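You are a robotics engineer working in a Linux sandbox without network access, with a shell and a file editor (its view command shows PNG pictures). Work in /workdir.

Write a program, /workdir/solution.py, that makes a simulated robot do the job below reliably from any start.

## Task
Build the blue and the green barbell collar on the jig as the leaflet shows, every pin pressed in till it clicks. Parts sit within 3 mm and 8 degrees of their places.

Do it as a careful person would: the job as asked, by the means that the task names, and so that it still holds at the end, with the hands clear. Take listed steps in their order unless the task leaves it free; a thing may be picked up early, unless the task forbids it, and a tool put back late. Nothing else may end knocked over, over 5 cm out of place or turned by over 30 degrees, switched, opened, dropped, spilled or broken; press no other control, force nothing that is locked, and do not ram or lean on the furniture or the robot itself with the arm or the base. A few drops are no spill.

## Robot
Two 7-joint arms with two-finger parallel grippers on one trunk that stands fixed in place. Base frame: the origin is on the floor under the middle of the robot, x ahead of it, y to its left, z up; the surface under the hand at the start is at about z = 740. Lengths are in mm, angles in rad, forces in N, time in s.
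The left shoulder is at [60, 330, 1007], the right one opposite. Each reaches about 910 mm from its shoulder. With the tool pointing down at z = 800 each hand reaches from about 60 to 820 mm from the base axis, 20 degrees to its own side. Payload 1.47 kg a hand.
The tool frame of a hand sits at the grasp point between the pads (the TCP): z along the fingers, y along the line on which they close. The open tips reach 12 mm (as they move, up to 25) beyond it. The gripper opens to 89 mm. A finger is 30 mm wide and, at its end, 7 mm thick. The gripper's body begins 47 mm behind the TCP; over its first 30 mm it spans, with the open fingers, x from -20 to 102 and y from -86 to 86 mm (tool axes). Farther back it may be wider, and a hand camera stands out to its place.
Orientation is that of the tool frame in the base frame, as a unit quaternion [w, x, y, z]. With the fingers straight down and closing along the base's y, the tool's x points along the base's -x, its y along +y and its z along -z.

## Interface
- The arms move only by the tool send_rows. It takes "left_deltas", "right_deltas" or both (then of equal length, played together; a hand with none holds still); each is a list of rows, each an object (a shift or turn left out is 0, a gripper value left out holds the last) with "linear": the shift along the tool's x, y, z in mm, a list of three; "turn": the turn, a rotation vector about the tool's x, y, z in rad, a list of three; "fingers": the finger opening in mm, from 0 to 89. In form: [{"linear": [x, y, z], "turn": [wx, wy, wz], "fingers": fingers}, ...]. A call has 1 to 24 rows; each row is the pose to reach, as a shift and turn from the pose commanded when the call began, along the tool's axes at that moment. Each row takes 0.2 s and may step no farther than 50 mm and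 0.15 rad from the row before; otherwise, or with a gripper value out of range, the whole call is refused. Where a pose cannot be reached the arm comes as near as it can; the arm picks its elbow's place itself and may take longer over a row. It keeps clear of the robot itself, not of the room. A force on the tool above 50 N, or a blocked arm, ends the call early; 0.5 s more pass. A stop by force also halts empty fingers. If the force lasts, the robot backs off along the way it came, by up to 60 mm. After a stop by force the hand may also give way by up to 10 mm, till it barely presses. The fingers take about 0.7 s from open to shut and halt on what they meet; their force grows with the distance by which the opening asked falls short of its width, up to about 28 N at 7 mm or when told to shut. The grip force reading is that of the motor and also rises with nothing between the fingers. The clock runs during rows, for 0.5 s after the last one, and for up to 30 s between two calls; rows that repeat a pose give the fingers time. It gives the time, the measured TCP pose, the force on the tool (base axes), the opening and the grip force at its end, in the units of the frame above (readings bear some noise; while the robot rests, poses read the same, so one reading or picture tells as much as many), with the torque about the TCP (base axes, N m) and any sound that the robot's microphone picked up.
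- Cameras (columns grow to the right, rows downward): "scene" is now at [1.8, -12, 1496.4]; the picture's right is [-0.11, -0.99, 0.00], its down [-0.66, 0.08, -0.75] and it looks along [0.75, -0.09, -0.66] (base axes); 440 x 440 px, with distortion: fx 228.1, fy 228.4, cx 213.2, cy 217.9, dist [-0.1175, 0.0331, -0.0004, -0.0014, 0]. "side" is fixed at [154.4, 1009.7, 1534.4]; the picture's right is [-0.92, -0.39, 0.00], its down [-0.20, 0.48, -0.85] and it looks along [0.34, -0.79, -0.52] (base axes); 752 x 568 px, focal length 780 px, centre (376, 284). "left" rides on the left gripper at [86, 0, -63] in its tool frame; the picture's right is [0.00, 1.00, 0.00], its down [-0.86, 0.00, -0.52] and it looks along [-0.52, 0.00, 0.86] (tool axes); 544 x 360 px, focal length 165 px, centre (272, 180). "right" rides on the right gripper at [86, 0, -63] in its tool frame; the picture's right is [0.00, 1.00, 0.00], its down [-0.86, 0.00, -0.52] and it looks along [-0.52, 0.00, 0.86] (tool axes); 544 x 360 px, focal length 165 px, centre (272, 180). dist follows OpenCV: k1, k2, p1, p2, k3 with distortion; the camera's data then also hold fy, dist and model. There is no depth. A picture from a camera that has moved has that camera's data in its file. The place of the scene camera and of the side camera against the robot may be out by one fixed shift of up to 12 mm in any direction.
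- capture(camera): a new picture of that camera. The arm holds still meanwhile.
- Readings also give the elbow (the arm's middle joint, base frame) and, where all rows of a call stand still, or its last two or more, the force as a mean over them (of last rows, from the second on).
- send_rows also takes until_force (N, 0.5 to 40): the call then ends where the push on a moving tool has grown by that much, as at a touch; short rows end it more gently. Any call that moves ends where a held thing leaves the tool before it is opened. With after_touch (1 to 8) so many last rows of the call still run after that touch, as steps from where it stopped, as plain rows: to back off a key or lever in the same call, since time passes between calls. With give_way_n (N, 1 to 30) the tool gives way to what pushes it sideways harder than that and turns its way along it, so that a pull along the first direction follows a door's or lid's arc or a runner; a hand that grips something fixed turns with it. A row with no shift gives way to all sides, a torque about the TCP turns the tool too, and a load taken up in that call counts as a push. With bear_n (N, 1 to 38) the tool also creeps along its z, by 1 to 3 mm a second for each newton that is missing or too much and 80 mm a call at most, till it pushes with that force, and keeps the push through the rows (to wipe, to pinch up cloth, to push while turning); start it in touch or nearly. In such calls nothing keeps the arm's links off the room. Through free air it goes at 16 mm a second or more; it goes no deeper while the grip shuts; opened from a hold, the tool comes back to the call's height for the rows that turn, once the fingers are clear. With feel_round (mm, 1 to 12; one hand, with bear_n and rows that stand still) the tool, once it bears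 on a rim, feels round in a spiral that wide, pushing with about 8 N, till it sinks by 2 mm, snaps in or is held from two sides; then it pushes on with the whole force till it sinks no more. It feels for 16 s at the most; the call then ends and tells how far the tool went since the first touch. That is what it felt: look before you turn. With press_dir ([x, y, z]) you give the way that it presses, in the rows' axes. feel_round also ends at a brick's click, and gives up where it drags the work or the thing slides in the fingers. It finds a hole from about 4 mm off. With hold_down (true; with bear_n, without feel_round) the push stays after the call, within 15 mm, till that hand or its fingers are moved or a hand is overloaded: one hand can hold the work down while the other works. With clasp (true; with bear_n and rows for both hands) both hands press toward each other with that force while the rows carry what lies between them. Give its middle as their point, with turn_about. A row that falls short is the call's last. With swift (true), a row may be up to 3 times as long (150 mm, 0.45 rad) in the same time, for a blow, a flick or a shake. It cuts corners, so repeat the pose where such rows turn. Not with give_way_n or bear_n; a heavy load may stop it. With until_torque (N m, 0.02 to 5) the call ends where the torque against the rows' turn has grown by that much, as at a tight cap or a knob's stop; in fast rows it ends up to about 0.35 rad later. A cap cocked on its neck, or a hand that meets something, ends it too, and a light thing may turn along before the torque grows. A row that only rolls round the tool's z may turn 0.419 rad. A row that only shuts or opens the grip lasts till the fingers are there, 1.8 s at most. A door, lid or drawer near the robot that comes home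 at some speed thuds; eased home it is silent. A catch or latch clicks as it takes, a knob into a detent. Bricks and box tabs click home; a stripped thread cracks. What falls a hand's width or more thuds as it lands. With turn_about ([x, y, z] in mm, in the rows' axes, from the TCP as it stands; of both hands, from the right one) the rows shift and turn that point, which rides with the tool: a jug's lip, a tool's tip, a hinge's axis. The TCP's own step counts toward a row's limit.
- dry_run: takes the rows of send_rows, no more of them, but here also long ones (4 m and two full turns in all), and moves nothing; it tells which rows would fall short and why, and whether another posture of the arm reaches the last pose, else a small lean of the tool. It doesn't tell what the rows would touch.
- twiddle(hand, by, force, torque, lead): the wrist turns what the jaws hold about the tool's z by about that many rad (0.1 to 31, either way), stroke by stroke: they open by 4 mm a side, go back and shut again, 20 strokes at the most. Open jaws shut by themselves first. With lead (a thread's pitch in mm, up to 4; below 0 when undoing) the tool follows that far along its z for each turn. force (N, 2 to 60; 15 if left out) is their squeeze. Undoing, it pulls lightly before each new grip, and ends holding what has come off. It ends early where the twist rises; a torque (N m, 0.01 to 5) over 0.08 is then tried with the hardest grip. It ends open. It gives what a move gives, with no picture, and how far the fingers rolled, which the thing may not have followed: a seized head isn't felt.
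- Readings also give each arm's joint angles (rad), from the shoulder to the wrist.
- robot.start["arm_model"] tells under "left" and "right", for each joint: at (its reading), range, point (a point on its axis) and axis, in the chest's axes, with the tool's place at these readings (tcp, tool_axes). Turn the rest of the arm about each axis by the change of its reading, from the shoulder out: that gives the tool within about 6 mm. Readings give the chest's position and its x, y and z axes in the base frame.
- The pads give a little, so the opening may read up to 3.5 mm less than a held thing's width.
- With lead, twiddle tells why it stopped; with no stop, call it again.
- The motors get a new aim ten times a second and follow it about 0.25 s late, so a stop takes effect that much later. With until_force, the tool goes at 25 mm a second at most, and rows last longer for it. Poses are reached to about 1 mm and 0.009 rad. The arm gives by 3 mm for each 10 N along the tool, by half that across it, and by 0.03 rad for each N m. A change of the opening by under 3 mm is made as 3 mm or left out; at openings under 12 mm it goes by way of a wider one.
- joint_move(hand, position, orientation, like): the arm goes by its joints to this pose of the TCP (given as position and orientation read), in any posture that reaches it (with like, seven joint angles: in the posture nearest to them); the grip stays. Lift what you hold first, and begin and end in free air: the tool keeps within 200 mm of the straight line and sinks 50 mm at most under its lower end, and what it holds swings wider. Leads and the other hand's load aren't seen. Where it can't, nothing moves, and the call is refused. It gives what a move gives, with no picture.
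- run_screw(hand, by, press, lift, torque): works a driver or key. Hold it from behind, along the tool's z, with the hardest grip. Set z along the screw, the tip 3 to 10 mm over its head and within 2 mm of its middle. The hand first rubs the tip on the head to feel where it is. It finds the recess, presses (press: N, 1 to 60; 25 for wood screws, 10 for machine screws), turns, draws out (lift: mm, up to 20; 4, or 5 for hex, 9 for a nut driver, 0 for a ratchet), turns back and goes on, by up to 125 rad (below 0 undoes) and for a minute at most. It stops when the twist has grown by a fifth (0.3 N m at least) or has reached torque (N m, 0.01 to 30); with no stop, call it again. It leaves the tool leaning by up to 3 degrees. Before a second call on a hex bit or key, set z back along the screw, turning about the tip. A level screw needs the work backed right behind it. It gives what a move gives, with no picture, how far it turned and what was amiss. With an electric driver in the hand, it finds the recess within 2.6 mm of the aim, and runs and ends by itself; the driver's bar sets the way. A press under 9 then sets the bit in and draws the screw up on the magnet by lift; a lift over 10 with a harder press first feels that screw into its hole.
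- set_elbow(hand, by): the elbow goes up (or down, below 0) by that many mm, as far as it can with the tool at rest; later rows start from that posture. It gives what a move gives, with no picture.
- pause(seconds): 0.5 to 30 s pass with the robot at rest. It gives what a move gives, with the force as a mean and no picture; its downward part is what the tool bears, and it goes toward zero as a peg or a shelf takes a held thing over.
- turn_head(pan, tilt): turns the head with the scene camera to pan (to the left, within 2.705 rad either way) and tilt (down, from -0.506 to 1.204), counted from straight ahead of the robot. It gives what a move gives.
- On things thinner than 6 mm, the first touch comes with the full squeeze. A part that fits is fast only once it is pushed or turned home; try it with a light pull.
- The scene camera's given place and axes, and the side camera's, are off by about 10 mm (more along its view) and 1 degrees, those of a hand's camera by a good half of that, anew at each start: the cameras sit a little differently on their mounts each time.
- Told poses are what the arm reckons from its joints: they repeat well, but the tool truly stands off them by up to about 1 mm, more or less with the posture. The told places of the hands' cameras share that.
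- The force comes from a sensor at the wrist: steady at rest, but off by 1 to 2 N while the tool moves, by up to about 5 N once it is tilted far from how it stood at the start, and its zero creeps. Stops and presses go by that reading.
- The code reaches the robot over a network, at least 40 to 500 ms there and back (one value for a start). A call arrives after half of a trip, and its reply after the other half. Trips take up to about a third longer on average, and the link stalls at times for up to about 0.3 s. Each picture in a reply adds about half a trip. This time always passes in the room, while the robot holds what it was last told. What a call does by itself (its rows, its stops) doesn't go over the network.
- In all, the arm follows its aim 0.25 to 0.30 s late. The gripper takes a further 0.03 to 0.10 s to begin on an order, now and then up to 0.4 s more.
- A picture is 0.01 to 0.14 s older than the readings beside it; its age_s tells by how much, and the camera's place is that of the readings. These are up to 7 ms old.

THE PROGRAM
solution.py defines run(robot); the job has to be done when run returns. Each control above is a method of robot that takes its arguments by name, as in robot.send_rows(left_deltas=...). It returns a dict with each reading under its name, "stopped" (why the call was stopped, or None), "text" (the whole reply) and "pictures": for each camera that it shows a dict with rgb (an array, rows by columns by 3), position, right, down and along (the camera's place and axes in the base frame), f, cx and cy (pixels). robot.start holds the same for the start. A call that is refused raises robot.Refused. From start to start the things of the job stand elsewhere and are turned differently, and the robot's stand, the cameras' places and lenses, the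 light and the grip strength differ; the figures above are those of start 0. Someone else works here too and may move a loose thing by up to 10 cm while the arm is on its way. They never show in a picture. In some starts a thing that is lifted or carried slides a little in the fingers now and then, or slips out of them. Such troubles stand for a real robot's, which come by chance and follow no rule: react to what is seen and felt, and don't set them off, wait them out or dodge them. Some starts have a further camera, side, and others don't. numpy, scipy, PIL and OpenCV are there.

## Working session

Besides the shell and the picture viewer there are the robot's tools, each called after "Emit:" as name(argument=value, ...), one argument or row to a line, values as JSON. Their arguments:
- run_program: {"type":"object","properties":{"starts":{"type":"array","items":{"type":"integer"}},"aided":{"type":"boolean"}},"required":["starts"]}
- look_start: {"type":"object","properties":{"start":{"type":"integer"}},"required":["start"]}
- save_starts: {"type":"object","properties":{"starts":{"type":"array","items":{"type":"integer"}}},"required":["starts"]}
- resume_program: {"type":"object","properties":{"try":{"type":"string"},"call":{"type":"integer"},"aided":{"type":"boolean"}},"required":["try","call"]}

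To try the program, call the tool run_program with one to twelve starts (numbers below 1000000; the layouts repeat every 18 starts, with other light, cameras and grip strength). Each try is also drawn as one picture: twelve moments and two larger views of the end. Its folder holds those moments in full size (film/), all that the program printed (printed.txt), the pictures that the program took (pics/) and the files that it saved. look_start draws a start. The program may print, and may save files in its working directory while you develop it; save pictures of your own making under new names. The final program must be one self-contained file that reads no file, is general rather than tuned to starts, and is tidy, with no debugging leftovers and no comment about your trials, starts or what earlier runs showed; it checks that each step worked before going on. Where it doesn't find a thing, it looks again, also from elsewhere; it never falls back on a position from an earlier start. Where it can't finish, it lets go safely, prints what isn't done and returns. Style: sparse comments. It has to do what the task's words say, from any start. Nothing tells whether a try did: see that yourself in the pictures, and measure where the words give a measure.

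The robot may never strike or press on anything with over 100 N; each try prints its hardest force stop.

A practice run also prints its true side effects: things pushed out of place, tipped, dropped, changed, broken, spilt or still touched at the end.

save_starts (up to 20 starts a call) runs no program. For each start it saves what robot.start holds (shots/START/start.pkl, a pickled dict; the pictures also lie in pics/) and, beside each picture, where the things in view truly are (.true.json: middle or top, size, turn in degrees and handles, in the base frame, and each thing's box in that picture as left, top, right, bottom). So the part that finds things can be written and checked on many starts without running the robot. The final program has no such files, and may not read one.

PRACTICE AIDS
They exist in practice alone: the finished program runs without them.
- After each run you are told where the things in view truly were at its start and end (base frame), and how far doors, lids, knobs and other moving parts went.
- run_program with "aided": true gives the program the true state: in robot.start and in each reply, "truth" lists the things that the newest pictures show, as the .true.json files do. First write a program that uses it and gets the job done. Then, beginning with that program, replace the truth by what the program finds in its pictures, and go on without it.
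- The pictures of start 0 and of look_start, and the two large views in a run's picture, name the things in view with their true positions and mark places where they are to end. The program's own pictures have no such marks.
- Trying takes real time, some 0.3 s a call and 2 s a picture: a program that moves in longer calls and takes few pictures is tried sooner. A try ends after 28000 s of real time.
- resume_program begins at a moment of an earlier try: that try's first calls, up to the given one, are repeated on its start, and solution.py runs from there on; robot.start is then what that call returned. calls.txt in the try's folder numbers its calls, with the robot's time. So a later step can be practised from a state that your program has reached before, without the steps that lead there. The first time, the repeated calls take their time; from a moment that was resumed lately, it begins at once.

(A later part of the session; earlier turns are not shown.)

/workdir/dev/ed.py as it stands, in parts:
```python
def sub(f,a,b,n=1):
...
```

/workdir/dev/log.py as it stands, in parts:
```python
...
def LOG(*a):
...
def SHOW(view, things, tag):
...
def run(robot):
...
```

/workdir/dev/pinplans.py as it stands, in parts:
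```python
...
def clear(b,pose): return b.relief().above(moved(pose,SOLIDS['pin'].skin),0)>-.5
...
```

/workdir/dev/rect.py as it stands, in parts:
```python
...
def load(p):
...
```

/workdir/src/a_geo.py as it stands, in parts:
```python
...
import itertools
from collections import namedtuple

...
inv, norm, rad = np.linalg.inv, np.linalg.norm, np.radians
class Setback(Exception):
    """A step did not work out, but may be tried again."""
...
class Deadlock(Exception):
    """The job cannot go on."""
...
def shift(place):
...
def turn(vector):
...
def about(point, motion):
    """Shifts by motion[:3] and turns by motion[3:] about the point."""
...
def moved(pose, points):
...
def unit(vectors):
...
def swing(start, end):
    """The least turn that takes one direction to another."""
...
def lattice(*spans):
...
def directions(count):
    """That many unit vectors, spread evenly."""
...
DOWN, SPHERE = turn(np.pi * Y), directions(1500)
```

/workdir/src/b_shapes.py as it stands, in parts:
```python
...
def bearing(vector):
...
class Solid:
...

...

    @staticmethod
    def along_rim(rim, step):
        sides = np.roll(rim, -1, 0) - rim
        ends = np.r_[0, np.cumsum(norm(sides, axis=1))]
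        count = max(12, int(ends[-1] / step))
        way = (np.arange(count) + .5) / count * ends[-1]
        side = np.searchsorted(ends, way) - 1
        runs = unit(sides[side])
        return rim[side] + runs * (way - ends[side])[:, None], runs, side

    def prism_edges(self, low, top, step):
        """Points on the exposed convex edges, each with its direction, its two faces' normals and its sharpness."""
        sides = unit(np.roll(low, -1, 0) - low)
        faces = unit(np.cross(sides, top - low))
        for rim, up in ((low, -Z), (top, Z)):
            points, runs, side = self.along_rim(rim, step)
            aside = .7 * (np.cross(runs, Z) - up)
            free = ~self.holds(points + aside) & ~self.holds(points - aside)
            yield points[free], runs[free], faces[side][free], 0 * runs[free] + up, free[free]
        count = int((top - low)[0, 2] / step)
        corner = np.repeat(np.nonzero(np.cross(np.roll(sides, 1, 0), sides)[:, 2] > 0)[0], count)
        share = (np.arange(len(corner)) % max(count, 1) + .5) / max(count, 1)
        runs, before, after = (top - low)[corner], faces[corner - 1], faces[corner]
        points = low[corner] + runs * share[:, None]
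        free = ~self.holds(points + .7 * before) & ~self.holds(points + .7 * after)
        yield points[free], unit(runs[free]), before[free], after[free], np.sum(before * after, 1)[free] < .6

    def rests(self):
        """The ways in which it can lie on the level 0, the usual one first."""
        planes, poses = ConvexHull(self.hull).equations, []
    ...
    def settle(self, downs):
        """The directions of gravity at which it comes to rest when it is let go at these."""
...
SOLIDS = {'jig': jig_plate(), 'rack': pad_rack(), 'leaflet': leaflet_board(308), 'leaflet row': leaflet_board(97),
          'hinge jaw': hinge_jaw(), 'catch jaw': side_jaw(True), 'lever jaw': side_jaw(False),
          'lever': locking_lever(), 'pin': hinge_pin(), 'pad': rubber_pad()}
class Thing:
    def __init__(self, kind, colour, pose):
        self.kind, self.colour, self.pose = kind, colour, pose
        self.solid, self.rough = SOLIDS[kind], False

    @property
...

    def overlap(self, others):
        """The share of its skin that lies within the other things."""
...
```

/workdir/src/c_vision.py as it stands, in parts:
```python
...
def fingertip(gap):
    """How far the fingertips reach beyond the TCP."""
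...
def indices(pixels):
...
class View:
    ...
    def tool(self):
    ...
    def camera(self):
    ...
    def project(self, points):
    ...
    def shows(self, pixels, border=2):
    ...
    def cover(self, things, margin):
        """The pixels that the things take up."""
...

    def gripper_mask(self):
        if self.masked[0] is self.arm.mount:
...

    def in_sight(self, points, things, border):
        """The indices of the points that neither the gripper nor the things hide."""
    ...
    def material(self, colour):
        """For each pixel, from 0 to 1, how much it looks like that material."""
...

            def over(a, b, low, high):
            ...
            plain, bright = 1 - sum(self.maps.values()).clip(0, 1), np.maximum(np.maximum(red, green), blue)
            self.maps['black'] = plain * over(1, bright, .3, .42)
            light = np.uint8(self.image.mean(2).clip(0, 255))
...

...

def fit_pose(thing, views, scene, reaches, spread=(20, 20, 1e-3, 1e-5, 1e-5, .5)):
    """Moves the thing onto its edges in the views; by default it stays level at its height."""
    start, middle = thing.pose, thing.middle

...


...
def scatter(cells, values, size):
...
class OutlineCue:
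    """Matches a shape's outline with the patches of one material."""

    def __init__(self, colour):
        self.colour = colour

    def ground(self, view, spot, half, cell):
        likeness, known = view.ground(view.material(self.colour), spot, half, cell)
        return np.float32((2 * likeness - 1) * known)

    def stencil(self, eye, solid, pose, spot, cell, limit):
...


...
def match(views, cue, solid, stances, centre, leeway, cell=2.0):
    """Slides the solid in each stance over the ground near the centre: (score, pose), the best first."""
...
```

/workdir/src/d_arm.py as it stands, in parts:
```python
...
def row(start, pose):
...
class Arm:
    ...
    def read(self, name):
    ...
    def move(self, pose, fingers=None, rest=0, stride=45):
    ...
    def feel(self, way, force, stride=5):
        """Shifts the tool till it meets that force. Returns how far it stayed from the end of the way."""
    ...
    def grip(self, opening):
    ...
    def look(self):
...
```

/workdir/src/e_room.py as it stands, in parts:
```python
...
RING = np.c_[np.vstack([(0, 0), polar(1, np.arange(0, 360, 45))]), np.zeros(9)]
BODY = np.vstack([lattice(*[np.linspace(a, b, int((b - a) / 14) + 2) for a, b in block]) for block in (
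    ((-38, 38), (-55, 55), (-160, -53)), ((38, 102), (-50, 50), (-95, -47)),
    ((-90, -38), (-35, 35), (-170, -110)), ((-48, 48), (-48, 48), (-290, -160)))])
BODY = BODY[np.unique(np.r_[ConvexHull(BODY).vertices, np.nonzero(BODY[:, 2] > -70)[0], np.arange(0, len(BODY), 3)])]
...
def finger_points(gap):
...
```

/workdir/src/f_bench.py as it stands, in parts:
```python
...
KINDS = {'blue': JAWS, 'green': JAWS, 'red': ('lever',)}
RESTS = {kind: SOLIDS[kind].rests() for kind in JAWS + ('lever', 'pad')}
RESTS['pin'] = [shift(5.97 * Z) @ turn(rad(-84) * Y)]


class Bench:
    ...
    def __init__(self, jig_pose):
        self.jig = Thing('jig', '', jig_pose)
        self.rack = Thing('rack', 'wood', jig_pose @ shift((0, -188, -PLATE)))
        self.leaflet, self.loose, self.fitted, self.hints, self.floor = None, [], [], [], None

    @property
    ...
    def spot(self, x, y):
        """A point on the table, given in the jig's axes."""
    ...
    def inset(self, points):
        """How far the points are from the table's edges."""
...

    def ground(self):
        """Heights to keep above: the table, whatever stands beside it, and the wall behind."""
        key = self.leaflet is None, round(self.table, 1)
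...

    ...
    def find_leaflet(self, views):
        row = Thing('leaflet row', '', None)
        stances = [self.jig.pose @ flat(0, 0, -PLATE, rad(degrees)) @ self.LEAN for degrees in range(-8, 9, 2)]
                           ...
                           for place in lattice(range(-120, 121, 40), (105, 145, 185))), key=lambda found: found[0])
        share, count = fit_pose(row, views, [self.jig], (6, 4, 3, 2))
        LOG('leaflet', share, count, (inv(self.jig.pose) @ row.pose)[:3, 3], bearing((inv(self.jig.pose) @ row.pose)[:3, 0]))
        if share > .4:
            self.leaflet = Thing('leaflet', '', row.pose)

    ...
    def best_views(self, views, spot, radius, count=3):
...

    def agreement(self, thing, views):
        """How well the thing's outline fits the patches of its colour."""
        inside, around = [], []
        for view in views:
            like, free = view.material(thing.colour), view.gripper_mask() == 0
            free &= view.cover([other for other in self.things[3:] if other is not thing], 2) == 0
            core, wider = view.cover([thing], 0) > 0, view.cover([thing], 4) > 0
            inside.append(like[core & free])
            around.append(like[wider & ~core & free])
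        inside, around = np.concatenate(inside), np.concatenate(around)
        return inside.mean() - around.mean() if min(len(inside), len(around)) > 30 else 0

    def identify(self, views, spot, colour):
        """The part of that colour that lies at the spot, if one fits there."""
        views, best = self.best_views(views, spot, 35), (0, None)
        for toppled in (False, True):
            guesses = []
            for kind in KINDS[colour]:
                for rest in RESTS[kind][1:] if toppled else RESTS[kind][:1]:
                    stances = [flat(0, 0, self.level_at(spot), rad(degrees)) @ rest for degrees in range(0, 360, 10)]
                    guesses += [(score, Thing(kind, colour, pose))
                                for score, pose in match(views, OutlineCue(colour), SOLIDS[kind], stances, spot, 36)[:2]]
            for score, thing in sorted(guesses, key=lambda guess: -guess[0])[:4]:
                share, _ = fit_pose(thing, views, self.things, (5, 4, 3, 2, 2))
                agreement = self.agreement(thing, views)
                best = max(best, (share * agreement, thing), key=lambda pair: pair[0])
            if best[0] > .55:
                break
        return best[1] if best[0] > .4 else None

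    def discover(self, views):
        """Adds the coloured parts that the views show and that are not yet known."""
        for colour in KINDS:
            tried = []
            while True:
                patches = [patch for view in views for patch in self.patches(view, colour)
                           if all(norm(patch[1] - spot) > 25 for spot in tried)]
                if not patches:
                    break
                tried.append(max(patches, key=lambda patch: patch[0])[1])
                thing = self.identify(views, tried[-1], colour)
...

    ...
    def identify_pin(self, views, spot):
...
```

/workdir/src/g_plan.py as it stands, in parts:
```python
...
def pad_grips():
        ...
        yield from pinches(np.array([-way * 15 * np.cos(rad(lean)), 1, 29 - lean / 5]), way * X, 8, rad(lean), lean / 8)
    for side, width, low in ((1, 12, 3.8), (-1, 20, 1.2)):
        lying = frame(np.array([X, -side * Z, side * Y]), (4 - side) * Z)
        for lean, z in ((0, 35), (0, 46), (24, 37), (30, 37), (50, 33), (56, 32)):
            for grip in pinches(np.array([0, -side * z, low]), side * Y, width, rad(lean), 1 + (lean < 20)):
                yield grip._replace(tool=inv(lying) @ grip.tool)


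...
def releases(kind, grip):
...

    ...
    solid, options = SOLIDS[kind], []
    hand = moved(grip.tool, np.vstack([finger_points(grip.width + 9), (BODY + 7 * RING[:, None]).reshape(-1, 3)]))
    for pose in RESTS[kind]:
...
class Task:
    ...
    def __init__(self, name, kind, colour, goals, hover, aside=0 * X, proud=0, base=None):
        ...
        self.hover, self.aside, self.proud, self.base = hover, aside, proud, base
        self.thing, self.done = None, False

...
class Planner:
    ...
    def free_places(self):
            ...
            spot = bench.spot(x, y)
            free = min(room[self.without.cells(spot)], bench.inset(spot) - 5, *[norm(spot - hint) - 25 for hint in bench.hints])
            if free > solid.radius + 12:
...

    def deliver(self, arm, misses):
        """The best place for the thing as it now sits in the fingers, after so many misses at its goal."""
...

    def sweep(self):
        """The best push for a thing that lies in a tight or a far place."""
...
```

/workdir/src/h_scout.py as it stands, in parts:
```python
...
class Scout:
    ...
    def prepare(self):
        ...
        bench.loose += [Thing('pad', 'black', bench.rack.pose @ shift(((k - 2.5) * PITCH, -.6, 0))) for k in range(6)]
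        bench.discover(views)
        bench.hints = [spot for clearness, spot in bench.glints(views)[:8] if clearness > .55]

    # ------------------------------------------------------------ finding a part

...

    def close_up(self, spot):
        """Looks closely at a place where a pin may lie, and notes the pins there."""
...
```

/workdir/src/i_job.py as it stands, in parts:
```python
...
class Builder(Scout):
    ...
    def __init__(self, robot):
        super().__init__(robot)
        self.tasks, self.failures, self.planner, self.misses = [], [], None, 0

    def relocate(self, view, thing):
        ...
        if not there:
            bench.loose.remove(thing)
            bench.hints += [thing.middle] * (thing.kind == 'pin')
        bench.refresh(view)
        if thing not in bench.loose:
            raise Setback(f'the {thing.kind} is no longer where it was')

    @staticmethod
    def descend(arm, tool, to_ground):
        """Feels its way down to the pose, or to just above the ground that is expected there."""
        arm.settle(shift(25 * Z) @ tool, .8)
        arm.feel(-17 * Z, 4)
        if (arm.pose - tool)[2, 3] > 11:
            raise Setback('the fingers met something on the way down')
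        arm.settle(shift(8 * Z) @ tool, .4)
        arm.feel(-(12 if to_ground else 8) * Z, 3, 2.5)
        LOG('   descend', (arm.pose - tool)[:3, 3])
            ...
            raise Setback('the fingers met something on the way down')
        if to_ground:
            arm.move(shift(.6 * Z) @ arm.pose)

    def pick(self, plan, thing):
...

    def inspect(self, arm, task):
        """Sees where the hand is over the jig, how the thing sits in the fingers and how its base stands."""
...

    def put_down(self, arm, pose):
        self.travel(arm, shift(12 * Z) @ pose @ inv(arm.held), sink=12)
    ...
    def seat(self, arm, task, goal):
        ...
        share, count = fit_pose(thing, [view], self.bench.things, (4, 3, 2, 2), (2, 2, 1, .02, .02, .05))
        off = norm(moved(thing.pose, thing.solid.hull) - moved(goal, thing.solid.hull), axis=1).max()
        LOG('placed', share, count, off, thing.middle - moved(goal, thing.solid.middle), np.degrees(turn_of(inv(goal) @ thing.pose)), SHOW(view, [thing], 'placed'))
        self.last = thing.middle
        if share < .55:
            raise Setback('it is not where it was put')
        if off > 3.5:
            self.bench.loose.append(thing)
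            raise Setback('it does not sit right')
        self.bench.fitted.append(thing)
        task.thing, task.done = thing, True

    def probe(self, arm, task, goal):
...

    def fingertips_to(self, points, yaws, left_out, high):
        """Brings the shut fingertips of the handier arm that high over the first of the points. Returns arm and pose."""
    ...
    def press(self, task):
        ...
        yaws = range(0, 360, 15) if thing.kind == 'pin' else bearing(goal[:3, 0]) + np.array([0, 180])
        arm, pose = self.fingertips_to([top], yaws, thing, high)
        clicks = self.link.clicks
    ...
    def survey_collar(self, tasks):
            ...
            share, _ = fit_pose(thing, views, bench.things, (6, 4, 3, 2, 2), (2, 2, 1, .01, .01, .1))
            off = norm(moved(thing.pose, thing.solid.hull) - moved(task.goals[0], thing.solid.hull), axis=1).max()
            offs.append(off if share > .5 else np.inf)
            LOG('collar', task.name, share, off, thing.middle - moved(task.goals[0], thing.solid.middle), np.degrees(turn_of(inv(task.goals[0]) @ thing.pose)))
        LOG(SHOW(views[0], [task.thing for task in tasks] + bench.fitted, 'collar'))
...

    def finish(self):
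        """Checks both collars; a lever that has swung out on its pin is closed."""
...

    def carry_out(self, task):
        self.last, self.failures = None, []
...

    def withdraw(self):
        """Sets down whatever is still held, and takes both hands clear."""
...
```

```bash
cd /workdir; python - <<'E'
import sys; sys.path.insert(0,'dev')
from ed import sub
f='src/b_shapes.py'
sub(f,'''        self.kind, self.colour, self.pose = kind, colour, pose
        self.solid, self.rough = SOLIDS[kind], False
''','''        self.kind, self.colour, self.pose, self.solid = kind, colour, pose, SOLIDS[kind]
''')
sub(f,'''    def overlap(self, others):''','''    def offset(self, pose):
        """How far any part of it is from where it would be in that pose."""
        return norm(moved(self.pose, self.solid.hull) - moved(pose, self.solid.hull), axis=1).max()

    def overlap(self, others):''')
f='src/c_vision.py'
sub(f,"plain * over(1, bright, .3, .42)","plain * over(1, bright, .44, .53)")
sub(f,'''    def gripper_mask(self):''','''    def taken(self, things):
        """The pixels that show the gripper or, by their place and colour, one of the things."""
        mask = self.gripper_mask() > 0
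        for colour in {thing.colour for thing in things} - {'grey'}:
            place = self.cover([thing for thing in things if thing.colour == colour], 2) > 0
            mask |= place & (colour in ('motley', 'steel') or self.material(colour) > .3)
        return mask

    def gripper_mask(self):''')
sub(f,'''    """Matches a shape's outline with the patches of one material."""

    def __init__(self, colour):
        self.colour = colour

    def ground(self, view, spot, half, cell):
        likeness, known = view.ground(view.material(self.colour), spot, half, cell)
        return np.float32((2 * likeness - 1) * known)
''','''    """Matches a shape's outline with the patches of one material, heeding nothing of the other things."""

    def __init__(self, colour, views, others):
        self.images = {view: np.float32((2 * view.material(colour) - 1) * ~view.taken(others)) for view in views}

    def ground(self, view, spot, half, cell):
        return view.ground(self.images[view], spot, half, cell)[0]
''')
f='src/f_bench.py'
sub(f,"Thing('jig', '', jig_pose)","Thing('jig', 'grey', jig_pose)")
sub(f,"Thing('leaflet row', '', None)","Thing('leaflet row', 'motley', None)")
sub(f,"Thing('leaflet', '', row.pose)","Thing('leaflet', 'motley', row.pose)")
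sub(f,"        self.leaflet, self.loose, self.fitted, self.hints, self.floor = None, [], [], [], None\n",
"        self.leaflet, self.floor, self.loose, self.fitted = None, None, [], []\n        self.hints = defaultdict(list)  # for each colour, places where a part may lie\n")
sub('src/a_geo.py',"import namedtuple","import defaultdict, namedtuple")
s=open(f).read(); i=s.index('    def agreement('); j=s.index('    def discover(')
s=s[:i]+'''    def agreement(self, thing, views):
        """How well the thing's outline fits the patches of its colour."""
        others, inside, around = [other for other in self.things if other is not thing], [], []
        for view in views:
            like, free = view.material(thing.colour), ~view.taken(others)
            core, wider = view.cover([thing], 0) > 0, view.cover([thing], 4) > 0
            inside.append(like[core & free])
            around.append(like[wider & ~core & free])
        inside, around = np.concatenate(inside), np.concatenate(around)
        return inside.mean() - around.sum() / max(len(around), 30) if len(inside) > 30 else 0

    def best_fit(self, views, colour, poses, spot, leeway, count, spread):
        """Tries parts in these (kind, pose)s at any yaw near the spot, and fits the likeliest. Returns worth and part."""
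        cue, guesses, fits = OutlineCue(colour, views, self.things), [], []
        for kind, pose in poses:
            stances = [turn(rad(degrees) * Z) @ pose for degrees in range(0, 360, 12)]
            guesses += [(score, Thing(kind, colour, found)) for score, found in match(views, cue, SOLIDS[kind], stances, spot, leeway)[:2]]
        for _, thing in sorted(guesses, key=lambda guess: -guess[0])[:count]:
            share, _ = fit_pose(thing, views, self.things, (6, 5, 4, 3, 2, 2), spread)
            fits.append((share * self.agreement(thing, views) - 2 * thing.overlap(self.things), thing))
        return max(fits, key=lambda fit: fit[0])

    def identify(self, views, spot, colour):
        """The part of that colour that stands upright on the table at the spot, if one fits there."""
        poses = [(kind, shift(self.table * Z)) for kind in KINDS[colour]]
        worth, thing = self.best_fit(self.best_views(views, spot, 35), colour, poses, spot, 36, 4, ON_LEVEL)
        LOG('   worth', worth)
        return thing if worth > .4 else None

    def clumps(self, views, colour, centre, half, cell):
        """The middles of what the views agree to be of that colour and is not yet known, the largest first."""
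        steps, relief = np.arange(-half, half + 1, cell), self.relief()
        cells = np.r_[centre[:2], self.table] + lattice(steps, steps, np.arange(2, 76, cell))
        cells = cells[(cells[:, 2] > relief.fine[relief.cells(cells)]) & (self.inset(cells) > 0)]
        likes = []
        for view in views:
            pixels, like = view.project(cells), view.material(colour) * ~view.taken([t for t in self.things if t.colour in (colour, 'motley')])
            likes.append(view.shows(pixels) * like[indices(pixels.clip(0, view.size - 1))])
        likely = np.sum(likes, 0) > 1.3
        cells, votes = cells[likely], np.zeros(likely.sum())
        for view, like in zip(views, likes):
            seen = view.in_sight(cells, self.things, 2)
            votes[seen] += (4 * like[likely][seen] - 3) / norm(cells[seen] - view.camera[:3, 3], axis=1) ** 2
        cells, middles = cells[votes > 0], []
        mass = cell ** 3 * np.exp((relief.fine[relief.cells(cells)] - cells[:, 2]) / 25)
        while mass.sum() > 600 and len(middles) < 3:
            density = cv2.GaussianBlur(scatter((cells - centre)[:, :2] / cell, mass, len(steps) // 2 + 2), (0, 0), 12 / cell)
            peak = centre[:2] + cell * (np.array(np.unravel_index(density.argmax(), density.shape)) - len(density) // 2)
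            near = mass * (norm(cells[:, :2] - peak, axis=1) < (28 if colour == 'black' else 55))
            if near.sum() < 600:
                break
            middles.append(near @ cells / near.sum())
            LOG('   clump', middles[-1], near.sum())
            mass = mass - near
        return middles

    def identify_fallen(self, views, spot, kind, colour):
        """The part that lies near the spot in these close views, flat on any of its sides or else leaning on something."""
        solid, relief, best = SOLIDS[kind], self.relief(), (0, None)
        for middle in self.clumps(views, colour, spot, 60, 3)[:1]:
            level = np.median(relief.fine[relief.cells(middle + 5 * RING)])
            resting = [(kind, shift(level * Z) @ rest) for rest in RESTS[kind]]
            best = self.best_fit(views, colour, resting, middle, 24, 6, (20, 20, 1.5, 1e-5, 1e-5, .5))
            LOG('   resting', best[0], best[1].middle, best[1].pose[2, :3], SHOW(views[0], [best[1]], 'rest'))
            for count in (0, 90):
                if best[0] < .7 - .15 * bool(count):
                    leaning = [shift(middle - 3 * Z) @ turn(swing(down, -Z)) @ shift(-solid.middle) for down in directions(count)]
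                    worth, thing = self.best_fit(views, colour, [(kind, pose) for pose in leaning] or resting, middle, 20, 12, FREE)
                    LOG('   leaning', worth, thing.middle, thing.pose[2, :3], SHOW(views[0], [thing], 'lean'))
                    best = max(best, (worth - .06, thing), key=lambda fit: fit[0])
        return best[1] if best[0] > .3 else None

'''+s[j:]
s=s.replace("RESTS['pin'] = [shift(5.97 * Z) @ turn(rad(-84) * Y)]\n","RESTS['pin'] = [shift(5.97 * Z) @ turn(rad(-84) * Y)]\nON_LEVEL, FREE = (20, 20, 1e-3, 1e-5, 1e-5, .5), (10, 10, 10, .3, .3, .3)\n")
s=s.replace("fit_pose(row, views, [self.jig], (6, 4, 3, 2))","fit_pose(row, views, [self.jig], (6, 4, 3, 2), ON_LEVEL)")
open(f,'w').write(s)
sub('src/c_vision.py','''reaches, spread=(20, 20, 1e-3, 1e-5, 1e-5, .5)):
    """Moves the thing onto its edges in the views; by default it stays level at its height."""''','''reaches, spread):
    """Moves the thing onto its edges in the views, by shifts and turns that have this spread."""''')
sub(f,'''    def ground(self):
        """Heights''','''    def behind_jig(self, point):
        x, y, _ = moved(inv(self.jig.pose), point)
        return abs(x) < 170 and y > 50

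    def ground(self):
        """Heights''')
f='src/g_plan.py'
sub(f,"for hint in bench.hints])","for hint in bench.hints['steel']])")
sub(f,"for side, width, low in ((1, 12, 3.8), (-1, 20, 1.2)):","for side, width in ((1, 12), (-1, 20)):")
sub(f,"np.array([0, -side * z, low])","np.array([0, -side * z, 3.8])")
sub(f,"finger_points(grip.width + 9), (BODY","finger_points(grip.width + 14), (BODY")
sub(f,"self.thing, self.done = None, False","self.thing, self.done, self.steps = None, False, 0")
f='src/h_scout.py'
sub(f,'''        bench.discover(views)
        bench.hints = [spot for clearness, spot in bench.glints(views)[:8] if clearness > .55]
''','''        bench.discover(views)
        views += [view for arm in self.arms[::-1] for view in self.tour(arm, [(75, 75, 150, 180, 0)])]
        bench.hints['steel'] = [spot for clearness, spot in bench.glints(views)[:10] if clearness > .45]
''')
s=open(f).read(); i=s.index('    def close_up(')
s=s[:i]+'''    def close_up(self, spot, task):
        """Looks closely at a place where one of the task's parts may lie, and notes what is there."""
        bench, arm, hints = self.bench, self.nearest_arm(spot), self.bench.hints[task.colour]
        hints[:] = [hint for hint in hints if norm(hint - spot) >= 30]
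        if task.kind != 'pin':
            views = [view for yaw in (50, 170, 290) for view in self.look_at(arm, spot, 120, yaw, -12)]
            thing = bench.identify_fallen(views, spot, task.kind, task.colour) if len(views) > 1 else None
            if thing:
                bench.loose.append(thing)
                hints.clear()
            return
        views = [view for yaw in (60, 170) for view in self.look_at(arm, spot, 100, yaw, 0)]
        others = bench.loose = [thing for thing in bench.loose if thing.kind != 'pin' or norm(thing.middle - spot) > 40]
        while views and len(bench.loose) < len(others) + 3 and (pin := bench.identify_pin(views, spot)):
            bench.loose = bench.loose + [pin]
        for pin in bench.loose[len(others):]:
            if norm((pin.middle - spot)[:2]) > 18:
                bench.loose.remove(pin)
                hints.insert(0, pin.middle)

    def search(self, task, round_):
        """Looks for the task's part: first near where one was last, then all over the table, then from other sides."""
        bench, nearby = self.bench, round_ == 0 and self.last is not None
        if nearby:
            arm = self.nearest_arm(self.last)
            views = [view for yaw in (50, 180, 300) for view in self.look_at(arm, np.r_[self.last[:2], bench.table], 230, yaw, 0)]
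        else:
            stops = [(x, y, distance, yaw + 120 * (round_ > 1), pitch) for x, y, distance, yaw, pitch in TABLE_VIEWS + JIG_VIEWS[1:4]]
            views = [view for arm in sorted(self.arms, key=lambda arm: arm.waits) for view in self.tour(arm, stops)]
        if task.kind != 'pin':
            if round_ > 1:
                bench.loose = [thing for thing in bench.loose if thing.colour != task.colour]
            bench.hints[task.colour] = bench.clumps(views, task.colour, self.last if nearby else bench.spot(0, 0), 440 - 160 * nearby, 5)
            return
        glints = bench.glints(views)[:8] + bench.glints(views, True)[:3 * (round_ != 1)]
        LOG('glints', [(round(float(c), 2), spot[:2].round()) for c, spot in glints])
        known = bench.hints['steel'] * nearby
        bench.hints['steel'] = [spot for clearness, spot in glints if clearness > .55 - .1 * round_
                                and all(norm(spot - hint) > 25 for hint in known)] + known

    def nearest_part(self, task, wanted):
        """The nearest of the task's parts in a wanted place, if the hints lead to one."""
        for _ in range(14):
            things = [thing for thing in self.bench.loose if (thing.kind, thing.colour) == (task.kind, task.colour) and wanted(thing.middle)]
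            hints = [hint for hint in self.bench.hints[task.colour] if wanted(hint)]
            if not hints or things and task.kind == 'pin':
                break
            self.close_up(hints[0], task)
        return min(things, key=lambda thing: norm(thing.middle - task.goals[0][:3, 3]), default=None)

    def find(self, task, wanted):
        for round_ in range(3):
            if thing := self.nearest_part(task, wanted):
                return thing
            self.search(task, round_)
        if thing := self.nearest_part(task, wanted):
            return thing
        raise Deadlock('no part for it is in sight and in reach')
'''
open(f,'w').write(s)

f='src/i_job.py'
sub(f,"self.tasks, self.failures, self.planner, self.misses = [], [], None, 0","self.tasks, self.task, self.planner, self.misses = [], None, None, 0\n        self.failures, self.passed = [], []")
sub(f,'''            bench.loose.remove(thing)
            bench.hints += [thing.middle] * (thing.kind == 'pin')
        bench.refresh(view)''','''            bench.loose.remove(thing)
            bench.hints[thing.colour] += [thing.middle] * (thing.colour not in KINDS)
        bench.refresh(view)''')
sub(f,'''    def descend(arm, tool, to_ground):
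        """Feels its way down to the pose, or to just above the ground that is expected there."""''','''    def descend(arm, tool, clearance=None):
        """Feels its way down to the pose, or on to the ground that is expected that far below it, and back up."""''')
sub(f,"arm.feel(-(12 if to_ground else 8) * Z, 3, 2.5)","arm.feel(-(8 if clearance is None else 11.5 + clearance) * Z, 3, 2.5)")
sub(f,'''        if to_ground:
            arm.move(shift(.6 * Z) @ arm.pose)
''','''        if clearance is not None:
            arm.move(shift(max(.6, clearance) * Z) @ arm.pose)
''')
sub(f,'''        bench.loose.remove(thing)
        bench.hints += [thing.middle] * (thing.kind == 'pin')
        self.descend(arm, tool, thing.kind == 'pin')
        arm.width = arm.grip(0)
        LOG('grip', thing.kind, 'gap', arm.width, 'width', grip.width, 'miss', (arm.pose - tool)[:3, 3], arm.read('force'))
        if not -4 < arm.width - grip.width < 2.5:
            arm.grip(plan.opening)
            raise Setback(f'the fingers did not get the {thing.kind}')
        bench.hints = [hint for hint in bench.hints if norm(hint - thing.middle) > 1]
        self.failures.pop()
''','''        bench.loose.remove(thing)
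        bench.hints[thing.colour].insert(0, thing.middle)
        lying_pad = thing.kind == 'pad' and grip.width > 10 and abs(thing.pose[2, 1]) > .98
        self.descend(arm, tool, .5 if thing.kind == 'pin' else 3.8 if lying_pad else None)
        arm.width = arm.grip(0)
        LOG('grip', thing.kind, 'gap', arm.width, 'width', grip.width, 'miss', (arm.pose - tool)[:3, 3], arm.read('force'))
        if lying_pad and abs(arm.width + grip.width - 32) < 2.5:  # the width tells that its other face is up
            thing.pose = thing.pose @ about(Y, np.r_[0 * X, np.pi * Z])
        elif not -4 < arm.width - grip.width < 2.5:
            arm.grip(plan.opening)
            raise Setback(f'the fingers did not get the {thing.kind}')
        bench.hints[thing.colour].pop(0)
        self.failures.pop()
''')
s=open(f).read(); i=s.index('    def sweep('); j=s.index('    def inspect(')
s=s[:i]+'''    def sweep(self, sweep, thing):
        arm, bench = sweep.arm, self.bench
        self.failures.append((arm, sweep.tool))
        self.travel(arm, shift(25 * Z) @ sweep.tool, 0, sink=25)
        self.descend(arm, sweep.tool, 1.1)
        bench.loose.remove(thing)
        left = arm.feel(sweep.way, 7)
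        LOG('swept', norm(sweep.way), left, SHOW(arm.look(), [thing], 'swept'))
        self.last = thing.middle + unit(sweep.way) * max(0, norm(sweep.way) - left - 9)
        bench.hints[thing.colour].insert(0, self.last)
        arm.move(shift(35 * Z - 6 * unit(sweep.way)) @ arm.pose)

'''+s[j:]
i=s.index('    def put_down('); j=s.index('    @staticmethod\n    def lower(')
s=s[:i]+'''    @staticmethod
    def shed(arm):
        """Lets go of a tilted part. The lower finger turns upright as it draws back, so that the part slides off it."""
        arm.load, pose = None, arm.pose
        gap, back = arm.grip(arm.width + 14), -unit(pose[:3, 2] * (1, 1, 0))
        tip = moved(pose, np.array([0, -np.sign(pose[2, 1]) * (gap / 2 + 3), fingertip(gap)]))
        arm.run(arm.stances([about(tip, np.r_[30 * back + 3 * Z, .65 * swing(pose[:3, 2], -Z)]) @ pose]), stride=5, until_force=6)
        arm.feel(12 * back + 10 * Z, 6)
        arm.move(shift(45 * Z) @ arm.pose)

    def put_down(self, arm, pose):
        """Leaves the held thing on the table in that pose, or lets it tip over from there."""
        thing, rests = arm.load, any(rest[2, :3] @ pose[2, :3] > .999 for rest in RESTS[arm.load.kind])
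        self.travel(arm, shift(12 * Z) @ pose @ inv(arm.held), sink=12)
        self.last = moved(pose, thing.solid.middle)
        short = arm.feel(-(16 if rests else 12) * Z, 3, 2.5)
        LOG('put down', short, rests, SHOW(arm.look(), [Thing(thing.kind, '', pose)], 'down'))
        if rests and thing.colour in KINDS:
            self.release(arm).pose = pose
            self.bench.loose.append(thing)
            return
        self.bench.hints[thing.colour].insert(0, self.last)
        if rests or abs(arm.pose[2, 1]) < .4:
            self.release(arm)
        else:
            arm.move(shift(1.5 * Z) @ arm.pose)
            self.shed(arm)

'''+s[j:]
s=s.replace('''        off = norm(moved(thing.pose, thing.solid.hull) - moved(goal, thing.solid.hull), axis=1).max()
        LOG('placed', share, count, off,''','''        LOG('placed', share, count, thing.offset(goal),''')
s=s.replace('''        if share < .55:
            raise Setback('it is not where it was put')
        if off > 3.5:
            self.bench.loose.append(thing)
            raise Setback('it does not sit right')
        self.bench.fitted.append(thing)
        task.thing, task.done = thing, True
''','''        if share < .55 or thing.offset(goal) > 3.5:
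            self.bench.hints[thing.colour].insert(0, self.last)
            raise Setback('it does not sit right')
        self.accept(task, thing)

    def accept(self, task, thing):
        self.bench.fitted.append(thing)
        task.thing, task.done = thing, True
''')
i=s.index('    def fingertips_to('); j=s.index('        arm, pose = self.fingertips_to([top]')
s=s[:i]+'''    def fingertips_to(self, points, yaws, thing, high):
        """Brings the shut fingertips of the handier arm that high over the first of the points on the thing."""
        relief, options = self.bench.relief(thing), []
        for arm, yaw, lean in itertools.product(self.arms, yaws, rad([0, 5, 10, 16])):
            tip = turn(lean * unit(np.cross(points[0] - arm.shoulder, Z))) @ turn(rad(yaw) * Z) @ DOWN
            lift = np.minimum((15, 7), thing.solid.high[0]) @ abs(tip[2, :2])
            poses = [shift(point + lift * Z) @ tip @ shift(-fingertip(0) * Z) for point in points]
            if all(relief.above(moved(pose, BODY)) > 6 for pose in poses):
                here, there = arm.stances(poses[:1])
                cost = effort(arm, poses[0], high + 15) + shunned(arm, poses[0], self.failures) + 8 * lean
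                options.append((cost + arm.waits + abs(there[5] - here[5]) / 5, arm, poses[0]))
        for cost, arm, pose in sorted(options, key=lambda option: option[0])[:8]:
            if cost < np.inf and self.can_reach(arm, [shift(high * Z) @ pose], [arm.gap, 0], high):
                self.travel(arm, shift(high * Z) @ pose, 0)
                arm.settle(shift(high * Z) @ pose, .6)
                return arm, pose
            self.failures.append((arm, pose))
        raise Setback('no arm reaches there')

    def press(self, task):
        """Pushes the started pin or pad home with the shut fingertips."""
        thing, goal = task.thing, task.true_to_base(task.goals[0])
        top = moved(goal, np.array([0, thing.kind == 'pad', thing.solid.high[2]]))
        high = moved(thing.pose, thing.solid.hull)[:, 2].max() - top[2] + 8
        yaws = range(0, 360, 15) if thing.kind == 'pin' else bearing(goal[:3, 0]) + np.array([0, 180])
'''+s[j:]
s=s.replace('''            off = norm(moved(thing.pose, thing.solid.hull) - moved(task.goals[0], thing.solid.hull), axis=1).max()
            offs.append(off if share > .5 else np.inf)
            LOG('collar', task.name, share, off,''','''            offs.append(thing.offset(task.goals[0]) if share > .5 else np.inf)
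            LOG('collar', task.name, share, offs[-1],''')
i=s.index('    def finish('); j=s.index('    def deliver(')
s=s[:i]+'''    def check_seats(self):
        """Looks at the parts that sit on the jig without pins; one that has been knocked has to be fitted anew."""
        for collar in (self.tasks[0:8:2], self.tasks[1:8:2]):
            tasks = [task for task in collar if task.done]
            for task, off in zip(tasks, self.survey_collar(tasks) if tasks else ()):
                if off > 4.5:
                    self.bench.fitted.remove(task.thing)
                    self.bench.hints[task.colour].append(task.thing.middle)
                    task.thing, task.done = None, False

    def finish(self):
        """Checks both collars; a lever that has swung out on its pin is closed."""
        for tasks in (self.tasks[0:8:2], self.tasks[1:8:2]):
            offs = self.survey_collar(tasks)
            for _ in range(4):
                if 2.5 < offs[-1] < np.inf:
                    try:
                        self.close_lever(tasks[-1])
                    except Setback:
                        self.recover()
                    offs = self.survey_collar(tasks)
            for task, off in zip(tasks, offs):
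                task.done = off < 6
        if not all(task.done for task in self.tasks):
            raise Deadlock('not every part is seen in its place')

    def recover(self):
        """Gets the hands clear, and looks for a thing that has slipped from the fingers."""
        for arm in self.arms:
            lost = None if arm.holds else arm.load
            if lost:
                LOG('LOST', arm.load.kind, arm.pose[:3, 3], arm.gap, SHOW(arm.look(), [arm.load], 'lost'))
                self.last, arm.load = arm.pose[:3, 3], None
            if arm.pose[2, 3] < self.bench.table + 110:
                with contextlib.suppress(Setback):
                    arm.feel(35 * Z, 15)
            if lost:
                self.search(self.task, 0)
            if lost and lost.colour in KINDS:
                self.nearest_part(self.task, self.untried)
                self.check_seats()

    def choose(self, planner, misses):
        """The best plan that the arm can follow, or a sweep if that serves better."""
        task, thing = planner.task, planner.thing
        for _ in range(16):
            plan = planner.plan(misses)
            hardship = 9 + 14 * turns_needed(thing.kind, -thing.pose[2, :3]) + 8 * (thing.colour in KINDS)
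            sweep = planner.sweep() if plan is None or plan.cost > hardship else None
            if sweep and (plan is None or sweep.cost + hardship - 9 < plan.cost):
                plan, tools = sweep, [sweep.tool, shift(sweep.way) @ sweep.tool]
            elif plan:
                tools = [thing.pose @ plan.grip.tool, shift(task.proud * plan.final * Z) @ plan.goal @ plan.grip.tool]
            else:
                break
            arm, above = plan.arm, [shift(40 * Z) @ tool for tool in tools]
            if not self.can_reach(arm, above[:1], [arm.gap], 40):
                self.failures.append((arm, tools[0]))
            elif not self.can_reach(arm, above, [arm.gap], 40):
                self.failures.append((arm, tools[0] if plan is sweep else plan.goal @ plan.grip.tool))
            else:
                return plan
        self.passed.append(thing.middle)
        raise Setback('no grip reaches its part')

    def untried(self, place):
        return all(norm(place - other) > 8 for other in self.passed)

    def fetch(self, task, thing, misses):
        """Takes the thing up, or else pushes it to where it can be taken."""
        self.last, self.misses = thing.middle, misses
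        if not task.base and thing.offset(task.goals[0]) < 3.5:
            self.bench.loose.remove(thing)
            self.accept(task, thing)
            return
        self.planner = Planner(self.bench, self.arms, task, thing, self.failures)
        plan = self.choose(self.planner, misses)
        if isinstance(plan, Sweep):
            LOG('SWEEP', plan.arm.side, plan.cost, plan.way, 'lean', np.degrees(np.arccos(-plan.tool[2, 2])))
            self.sweep(plan, thing)
        else:
            LOG('PLAN', task.name, plan.arm.side, plan.cost, plan.final, 'opening', plan.opening, 'lean', np.degrees(np.arccos(-(thing.pose @ plan.grip.tool)[2, 2])), np.degrees(np.arccos(-(plan.goal @ plan.grip.tool)[2, 2])))
            self.pick(plan, thing)

'''+s[j:]
i=s.index('    def carry_out('); j=s.index('    def withdraw(')
s=s[:i]+'''    def step(self, task, clearing=False):
        """One step towards fitting the task's part, or towards clearing such parts from behind the jig."""
        if task is not self.task:
            self.task, self.last, self.failures, self.passed = task, None, [], []
        carrier = [arm for arm in self.arms if arm.load]
        try:
            if task.thing:
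                self.press(task)
            elif carrier:
                self.deliver(carrier[0], task)
            elif not clearing:
                self.fetch(task, self.find(task, self.untried), 0)
            elif thing := self.nearest_part(task, lambda place: self.bench.behind_jig(place) and self.untried(place)):
                self.fetch(task, thing, np.inf)
            else:
                return False
        except Setback as setback:
            LOG('SETBACK', setback)
            self.recover()
        return True

    def carry_out(self, tasks):
        while task := next((task for task in tasks if not task.done), None):
            task.steps += 1
            if task.steps > 45:
                raise Deadlock('it went wrong too often')
            self.step(task)

    def build(self):
        self.prepare()
        self.tasks = list_tasks(self.bench.jig)
        parts, first_pin = self.tasks[:8], self.tasks[8]
        for count in range(20):  # once the collars stand, the hand has no room behind them
            if count > 14 and not any(arm.load for arm in self.arms) or not self.step(first_pin, clearing=True):
                break
        self.carry_out(parts)
        self.check_seats()
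        self.carry_out(parts)
        self.search(first_pin, 1)
        self.carry_out(self.tasks)
        self.finish()

'''+s[j:]
open(f,'w').write(s)
E
grep -n "rough\|\.hints\b[^[]" src/*.py dev/log.py dev/resume.py | cut -c1-160
```

```text
src/c_vision.py:219:    """Where the rays from the eye through the points meet the spot's level, in cells from the spot."""
src/d_arm.py:74:        """With the elbow up, roughly: where the sixth joint lies, how far the seventh is turned, and how far the wrist
src/d_arm.py:134:        """Moves through a chain of stances. Returns whether it ended at the force that the options ask for."""
src/f_bench.py:21:        self.hints = defaultdict(list)  # for each colour, places where a part may lie
src/h_scout.py:29:    def way_through(self, arm, poses, gaps):
src/h_scout.py:30:        """Stances that take the hand over the table through the poses."""
src/h_scout.py:45:                self.follow(arm, self.way_through(arm, [arm.waiting], [arm.gap]), None, 0)
src/h_scout.py:50:        """Whether the arm can go through the poses and then that far down, if need be from its usual posture."""
src/h_scout.py:53:            way = self.way_through(arm, poses, gaps)
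src/h_scout.py:67:        self.follow(arm, self.way_through(arm, [shift(depth * Z) @ pose], gaps), fingers, rest)
dev/log.py:39:                loose=[_plain(t) for t in n.loose if not t.rough], hints=[t.middle for t in n.loose if t.rough] + n.hints, tasks=[(_plain(t.thing)
dev/resume.py:9:    b = self.bench = Bench(_st['jig']); b.rack.pose = _st['rack']; b.leaflet = _st['leaflet'] and Thing(*_st['leaflet']); b.loose = [Thing(*t) f
```

```bash
cd /workdir && ls && wc -l src/* dev/* && cat dev/log.py && cat dev/resume.py && cat dev/build.py dev/res.sh
```

```text
bak
dev
pics
runs
shots
solution.py
src
start0
v
    94 src/a_geo.py
   230 src/b_shapes.py
   307 src/c_vision.py
   203 src/d_arm.py
    74 src/e_room.py
   226 src/f_bench.py
   325 src/g_plan.py
   233 src/h_scout.py
   470 src/i_job.py
    42 dev/base.py
     5 dev/build.py
     2 dev/cal.pkl
    40 dev/cal_proto.py
    17 dev/e1.py
    31 dev/e2.py
    31 dev/e3.py
    32 dev/e4.py
    12 dev/e5.py
    12 dev/e6.py
     3 dev/ed.py
    35 dev/f1.py
    23 dev/f2.py
    57 dev/f3.py
    59 dev/f4.py
   145 dev/fitshape.py
    16 dev/g1.py
    23 dev/g2.py
    12 dev/g3.py
    14 dev/h1.py
     8 dev/h2.py
     6 dev/h3.py
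    12 dev/h4.py
     8 dev/h5.py
    23 dev/h6.py
    10 dev/h7.py
    14 dev/h8.py
     3 dev/lg.sh
    70 dev/lib.py
    45 dev/log.py
    41 dev/par1.pkl
   110 dev/par3.pkl
   112 dev/par4.pkl
    11 dev/parts.pkl
    46 dev/pinplans.py
    16 dev/pinset.py
    25 dev/plans.py
    31 dev/rect.py
     3 dev/res.sh
    25 dev/resume.py
     1 dev/resume.txt
    10 dev/show.py
    12 dev/x1.py
    12 dev/x2.py
  3427 total
import pickle, time, traceback
np.set_printoptions(suppress=True, linewidth=200, precision=1)
_log = open('log.txt', 'w'); _t0 = time.time(); _shots = []; _links = []; _shows = []; _builders = []
def LOG(*a):
    __import__('builtins').print('%4.0f #%d' % (_links[-1].readings['clock'] if _links else 0, _links[-1].count if _links else 0), *[round(float(x), 2) if isinstance(x, (float, np.floating)) else x for x in a], file=_log, flush=True)
def SHOW(view, things, tag):
    _shows.append((view.number, view.slip.copy(), [(t.kind, t.colour, t.pose.copy()) for t in things], tag)); return 'S%d' % (len(_shows) - 1)
_li, _lc = Link.__init__, Link.call
def _init(self, robot): _li(self, robot); _links.append(self); self.count = 0
def _call(self, control, **k):
    self.count += 1; r = _lc(self, control, **k)
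    extra = [l for l in r['text'].splitlines() if not l.startswith(('left_', 'right_', 'clock', 'chest', 'head pan')) and 'as was asked' not in l and 'joints allow' not in l and l.strip()]
    if extra: LOG('   >', ' | '.join(extra)[:300])
    return r
Link.__init__, Link.call = _init, _call
_ar = Arm.reaches
def _reaches(self, chain): self.link.count += 1; return _ar(self, chain)
Arm.reaches = _reaches
_vi = View.__init__
def _view(self, arm, picture, gap):
    _vi(self, arm, picture, gap); self.number = len(_shots); _shots.append((arm.side, picture, gap))
    if self.number > 1: arm.link.count += 1
View.__init__ = _view
_bi = Builder.__init__
def _binit(self, robot): _bi(self, robot); _builders.append(self)
Builder.__init__ = _binit
_run = run
def run(robot):
    try: _run(robot)
    except Exception as e:
        LOG(traceback.format_exc()); print('FAILED', repr(e)[:100])
    b = _builders[-1]; LOG('END real', time.time() - _t0)
    out = {'arms': {a.side: (a.mount, a.offset) for a in b.arms}, 'things': [(t.kind, t.colour, t.pose) for t in b.bench.things], 'shows': _shows}
    pickle.dump((_starts[0] if _starts else robot.start, _shots, out), open('shots.pkl', 'wb'))
def _plain(t): return t and (t.kind, t.colour, t.pose.copy())
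def _state(b):
    n = b.bench; r = {k: v for k, v in b.link.readings.items() if k != 'pictures'}; s = {k: v for k, v in _starts[0].items() if k != 'pictures'}
    return dict(start=s, readings=r, count=b.link.count, arms=[(a.mount, a.offset, a.bias, a.skews) for a in b.arms], jig=n.jig.pose, rack=n.rack.pose, leaflet=_plain(n.leaflet),
                loose=[_plain(t) for t in n.loose if not t.rough], hints=[t.middle for t in n.loose if t.rough] + n.hints, tasks=[(_plain(t.thing), t.done) for t in b.tasks])
_starts = []; print = lambda *a: (LOG('PRINT', *a), __import__('builtins').print(str(a[0])[:90])); _co = Builder.carry_out; _states = {}
def _carry(self, task):
    if not _starts: _starts.append(self.link.robot.start)
    k = self.tasks.index(task); _states[k] = pickle.dumps(_state(self)); pickle.dump(_states, open('states.pkl', 'wb')); LOG('TASK', k, task.name)
    return _co(self, task)
Builder.carry_out = _carry
_path, _k = open('/workdir/dev/resume.txt').read().split(); _k = int(_k)
_st = pickle.loads(pickle.load(open(_path + '/states.pkl', 'rb'))[_k])
class _Robot:
    def __init__(s, robot): s.robot, s.start = robot, _st['start']
    def __getattr__(s, name): return getattr(s.robot, name)
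def _prepare(self):
    _starts.append(_st['start']); self.link.readings, self.link.count = _st['readings'], _st['count']; _shots.extend([None, None])
    for a, v in zip(self.arms, _st['arms']): a.mount, a.offset, a.bias, a.skews = v
    b = self.bench = Bench(_st['jig']); b.rack.pose = _st['rack']; b.leaflet = _st['leaflet'] and Thing(*_st['leaflet']); b.loose = [Thing(*t) for t in _st['loose']]; b.hints = _st['hints']
_lt = list_tasks
def list_tasks(jig):
    tasks = _lt(jig)
    for t, (thing, done) in zip(tasks, _st['tasks']):
        t.thing, t.done = thing and Thing(*thing), done
        if thing: _builders[-1].bench.fitted.append(t.thing)
    return tasks
_se = Builder.search
def _search(self, task, round_):
    if not (self.link.count == _st['count'] and _k >= 8 and task is self.tasks[8]): _se(self, task, round_)
_co2 = Builder.carry_out
def _carry2(self, task):
    if not task.done: _co2(self, task)
Builder.prepare, Builder.search, Builder.carry_out = _prepare, _search, _carry2
_run2 = run
def run(robot): _run2(_Robot(robot))
# python dev/build.py [extra dev files...]  -> solution.py
import sys,glob
s=''.join(open(f).read() for f in sorted(glob.glob('/workdir/src/[a-z]_*.py')))
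for f in sys.argv[1:]: s+='\n\n'+open(f).read()
open('/workdir/solution.py','w').write(s); compile(s,'solution.py','exec'); print(len(s.splitlines()),'lines')
#!/bin/bash
# res.sh RUN k : build a program that resumes at task k of that run; prints the call
cd /workdir; d=$(ls -d /workdir/runs/$1* | head -1); echo "$d $2" > dev/resume.txt; python dev/build.py dev/log.py dev/resume.py $3; basename $d; grep "TASK $2 " $d/log.txt | head -1
```

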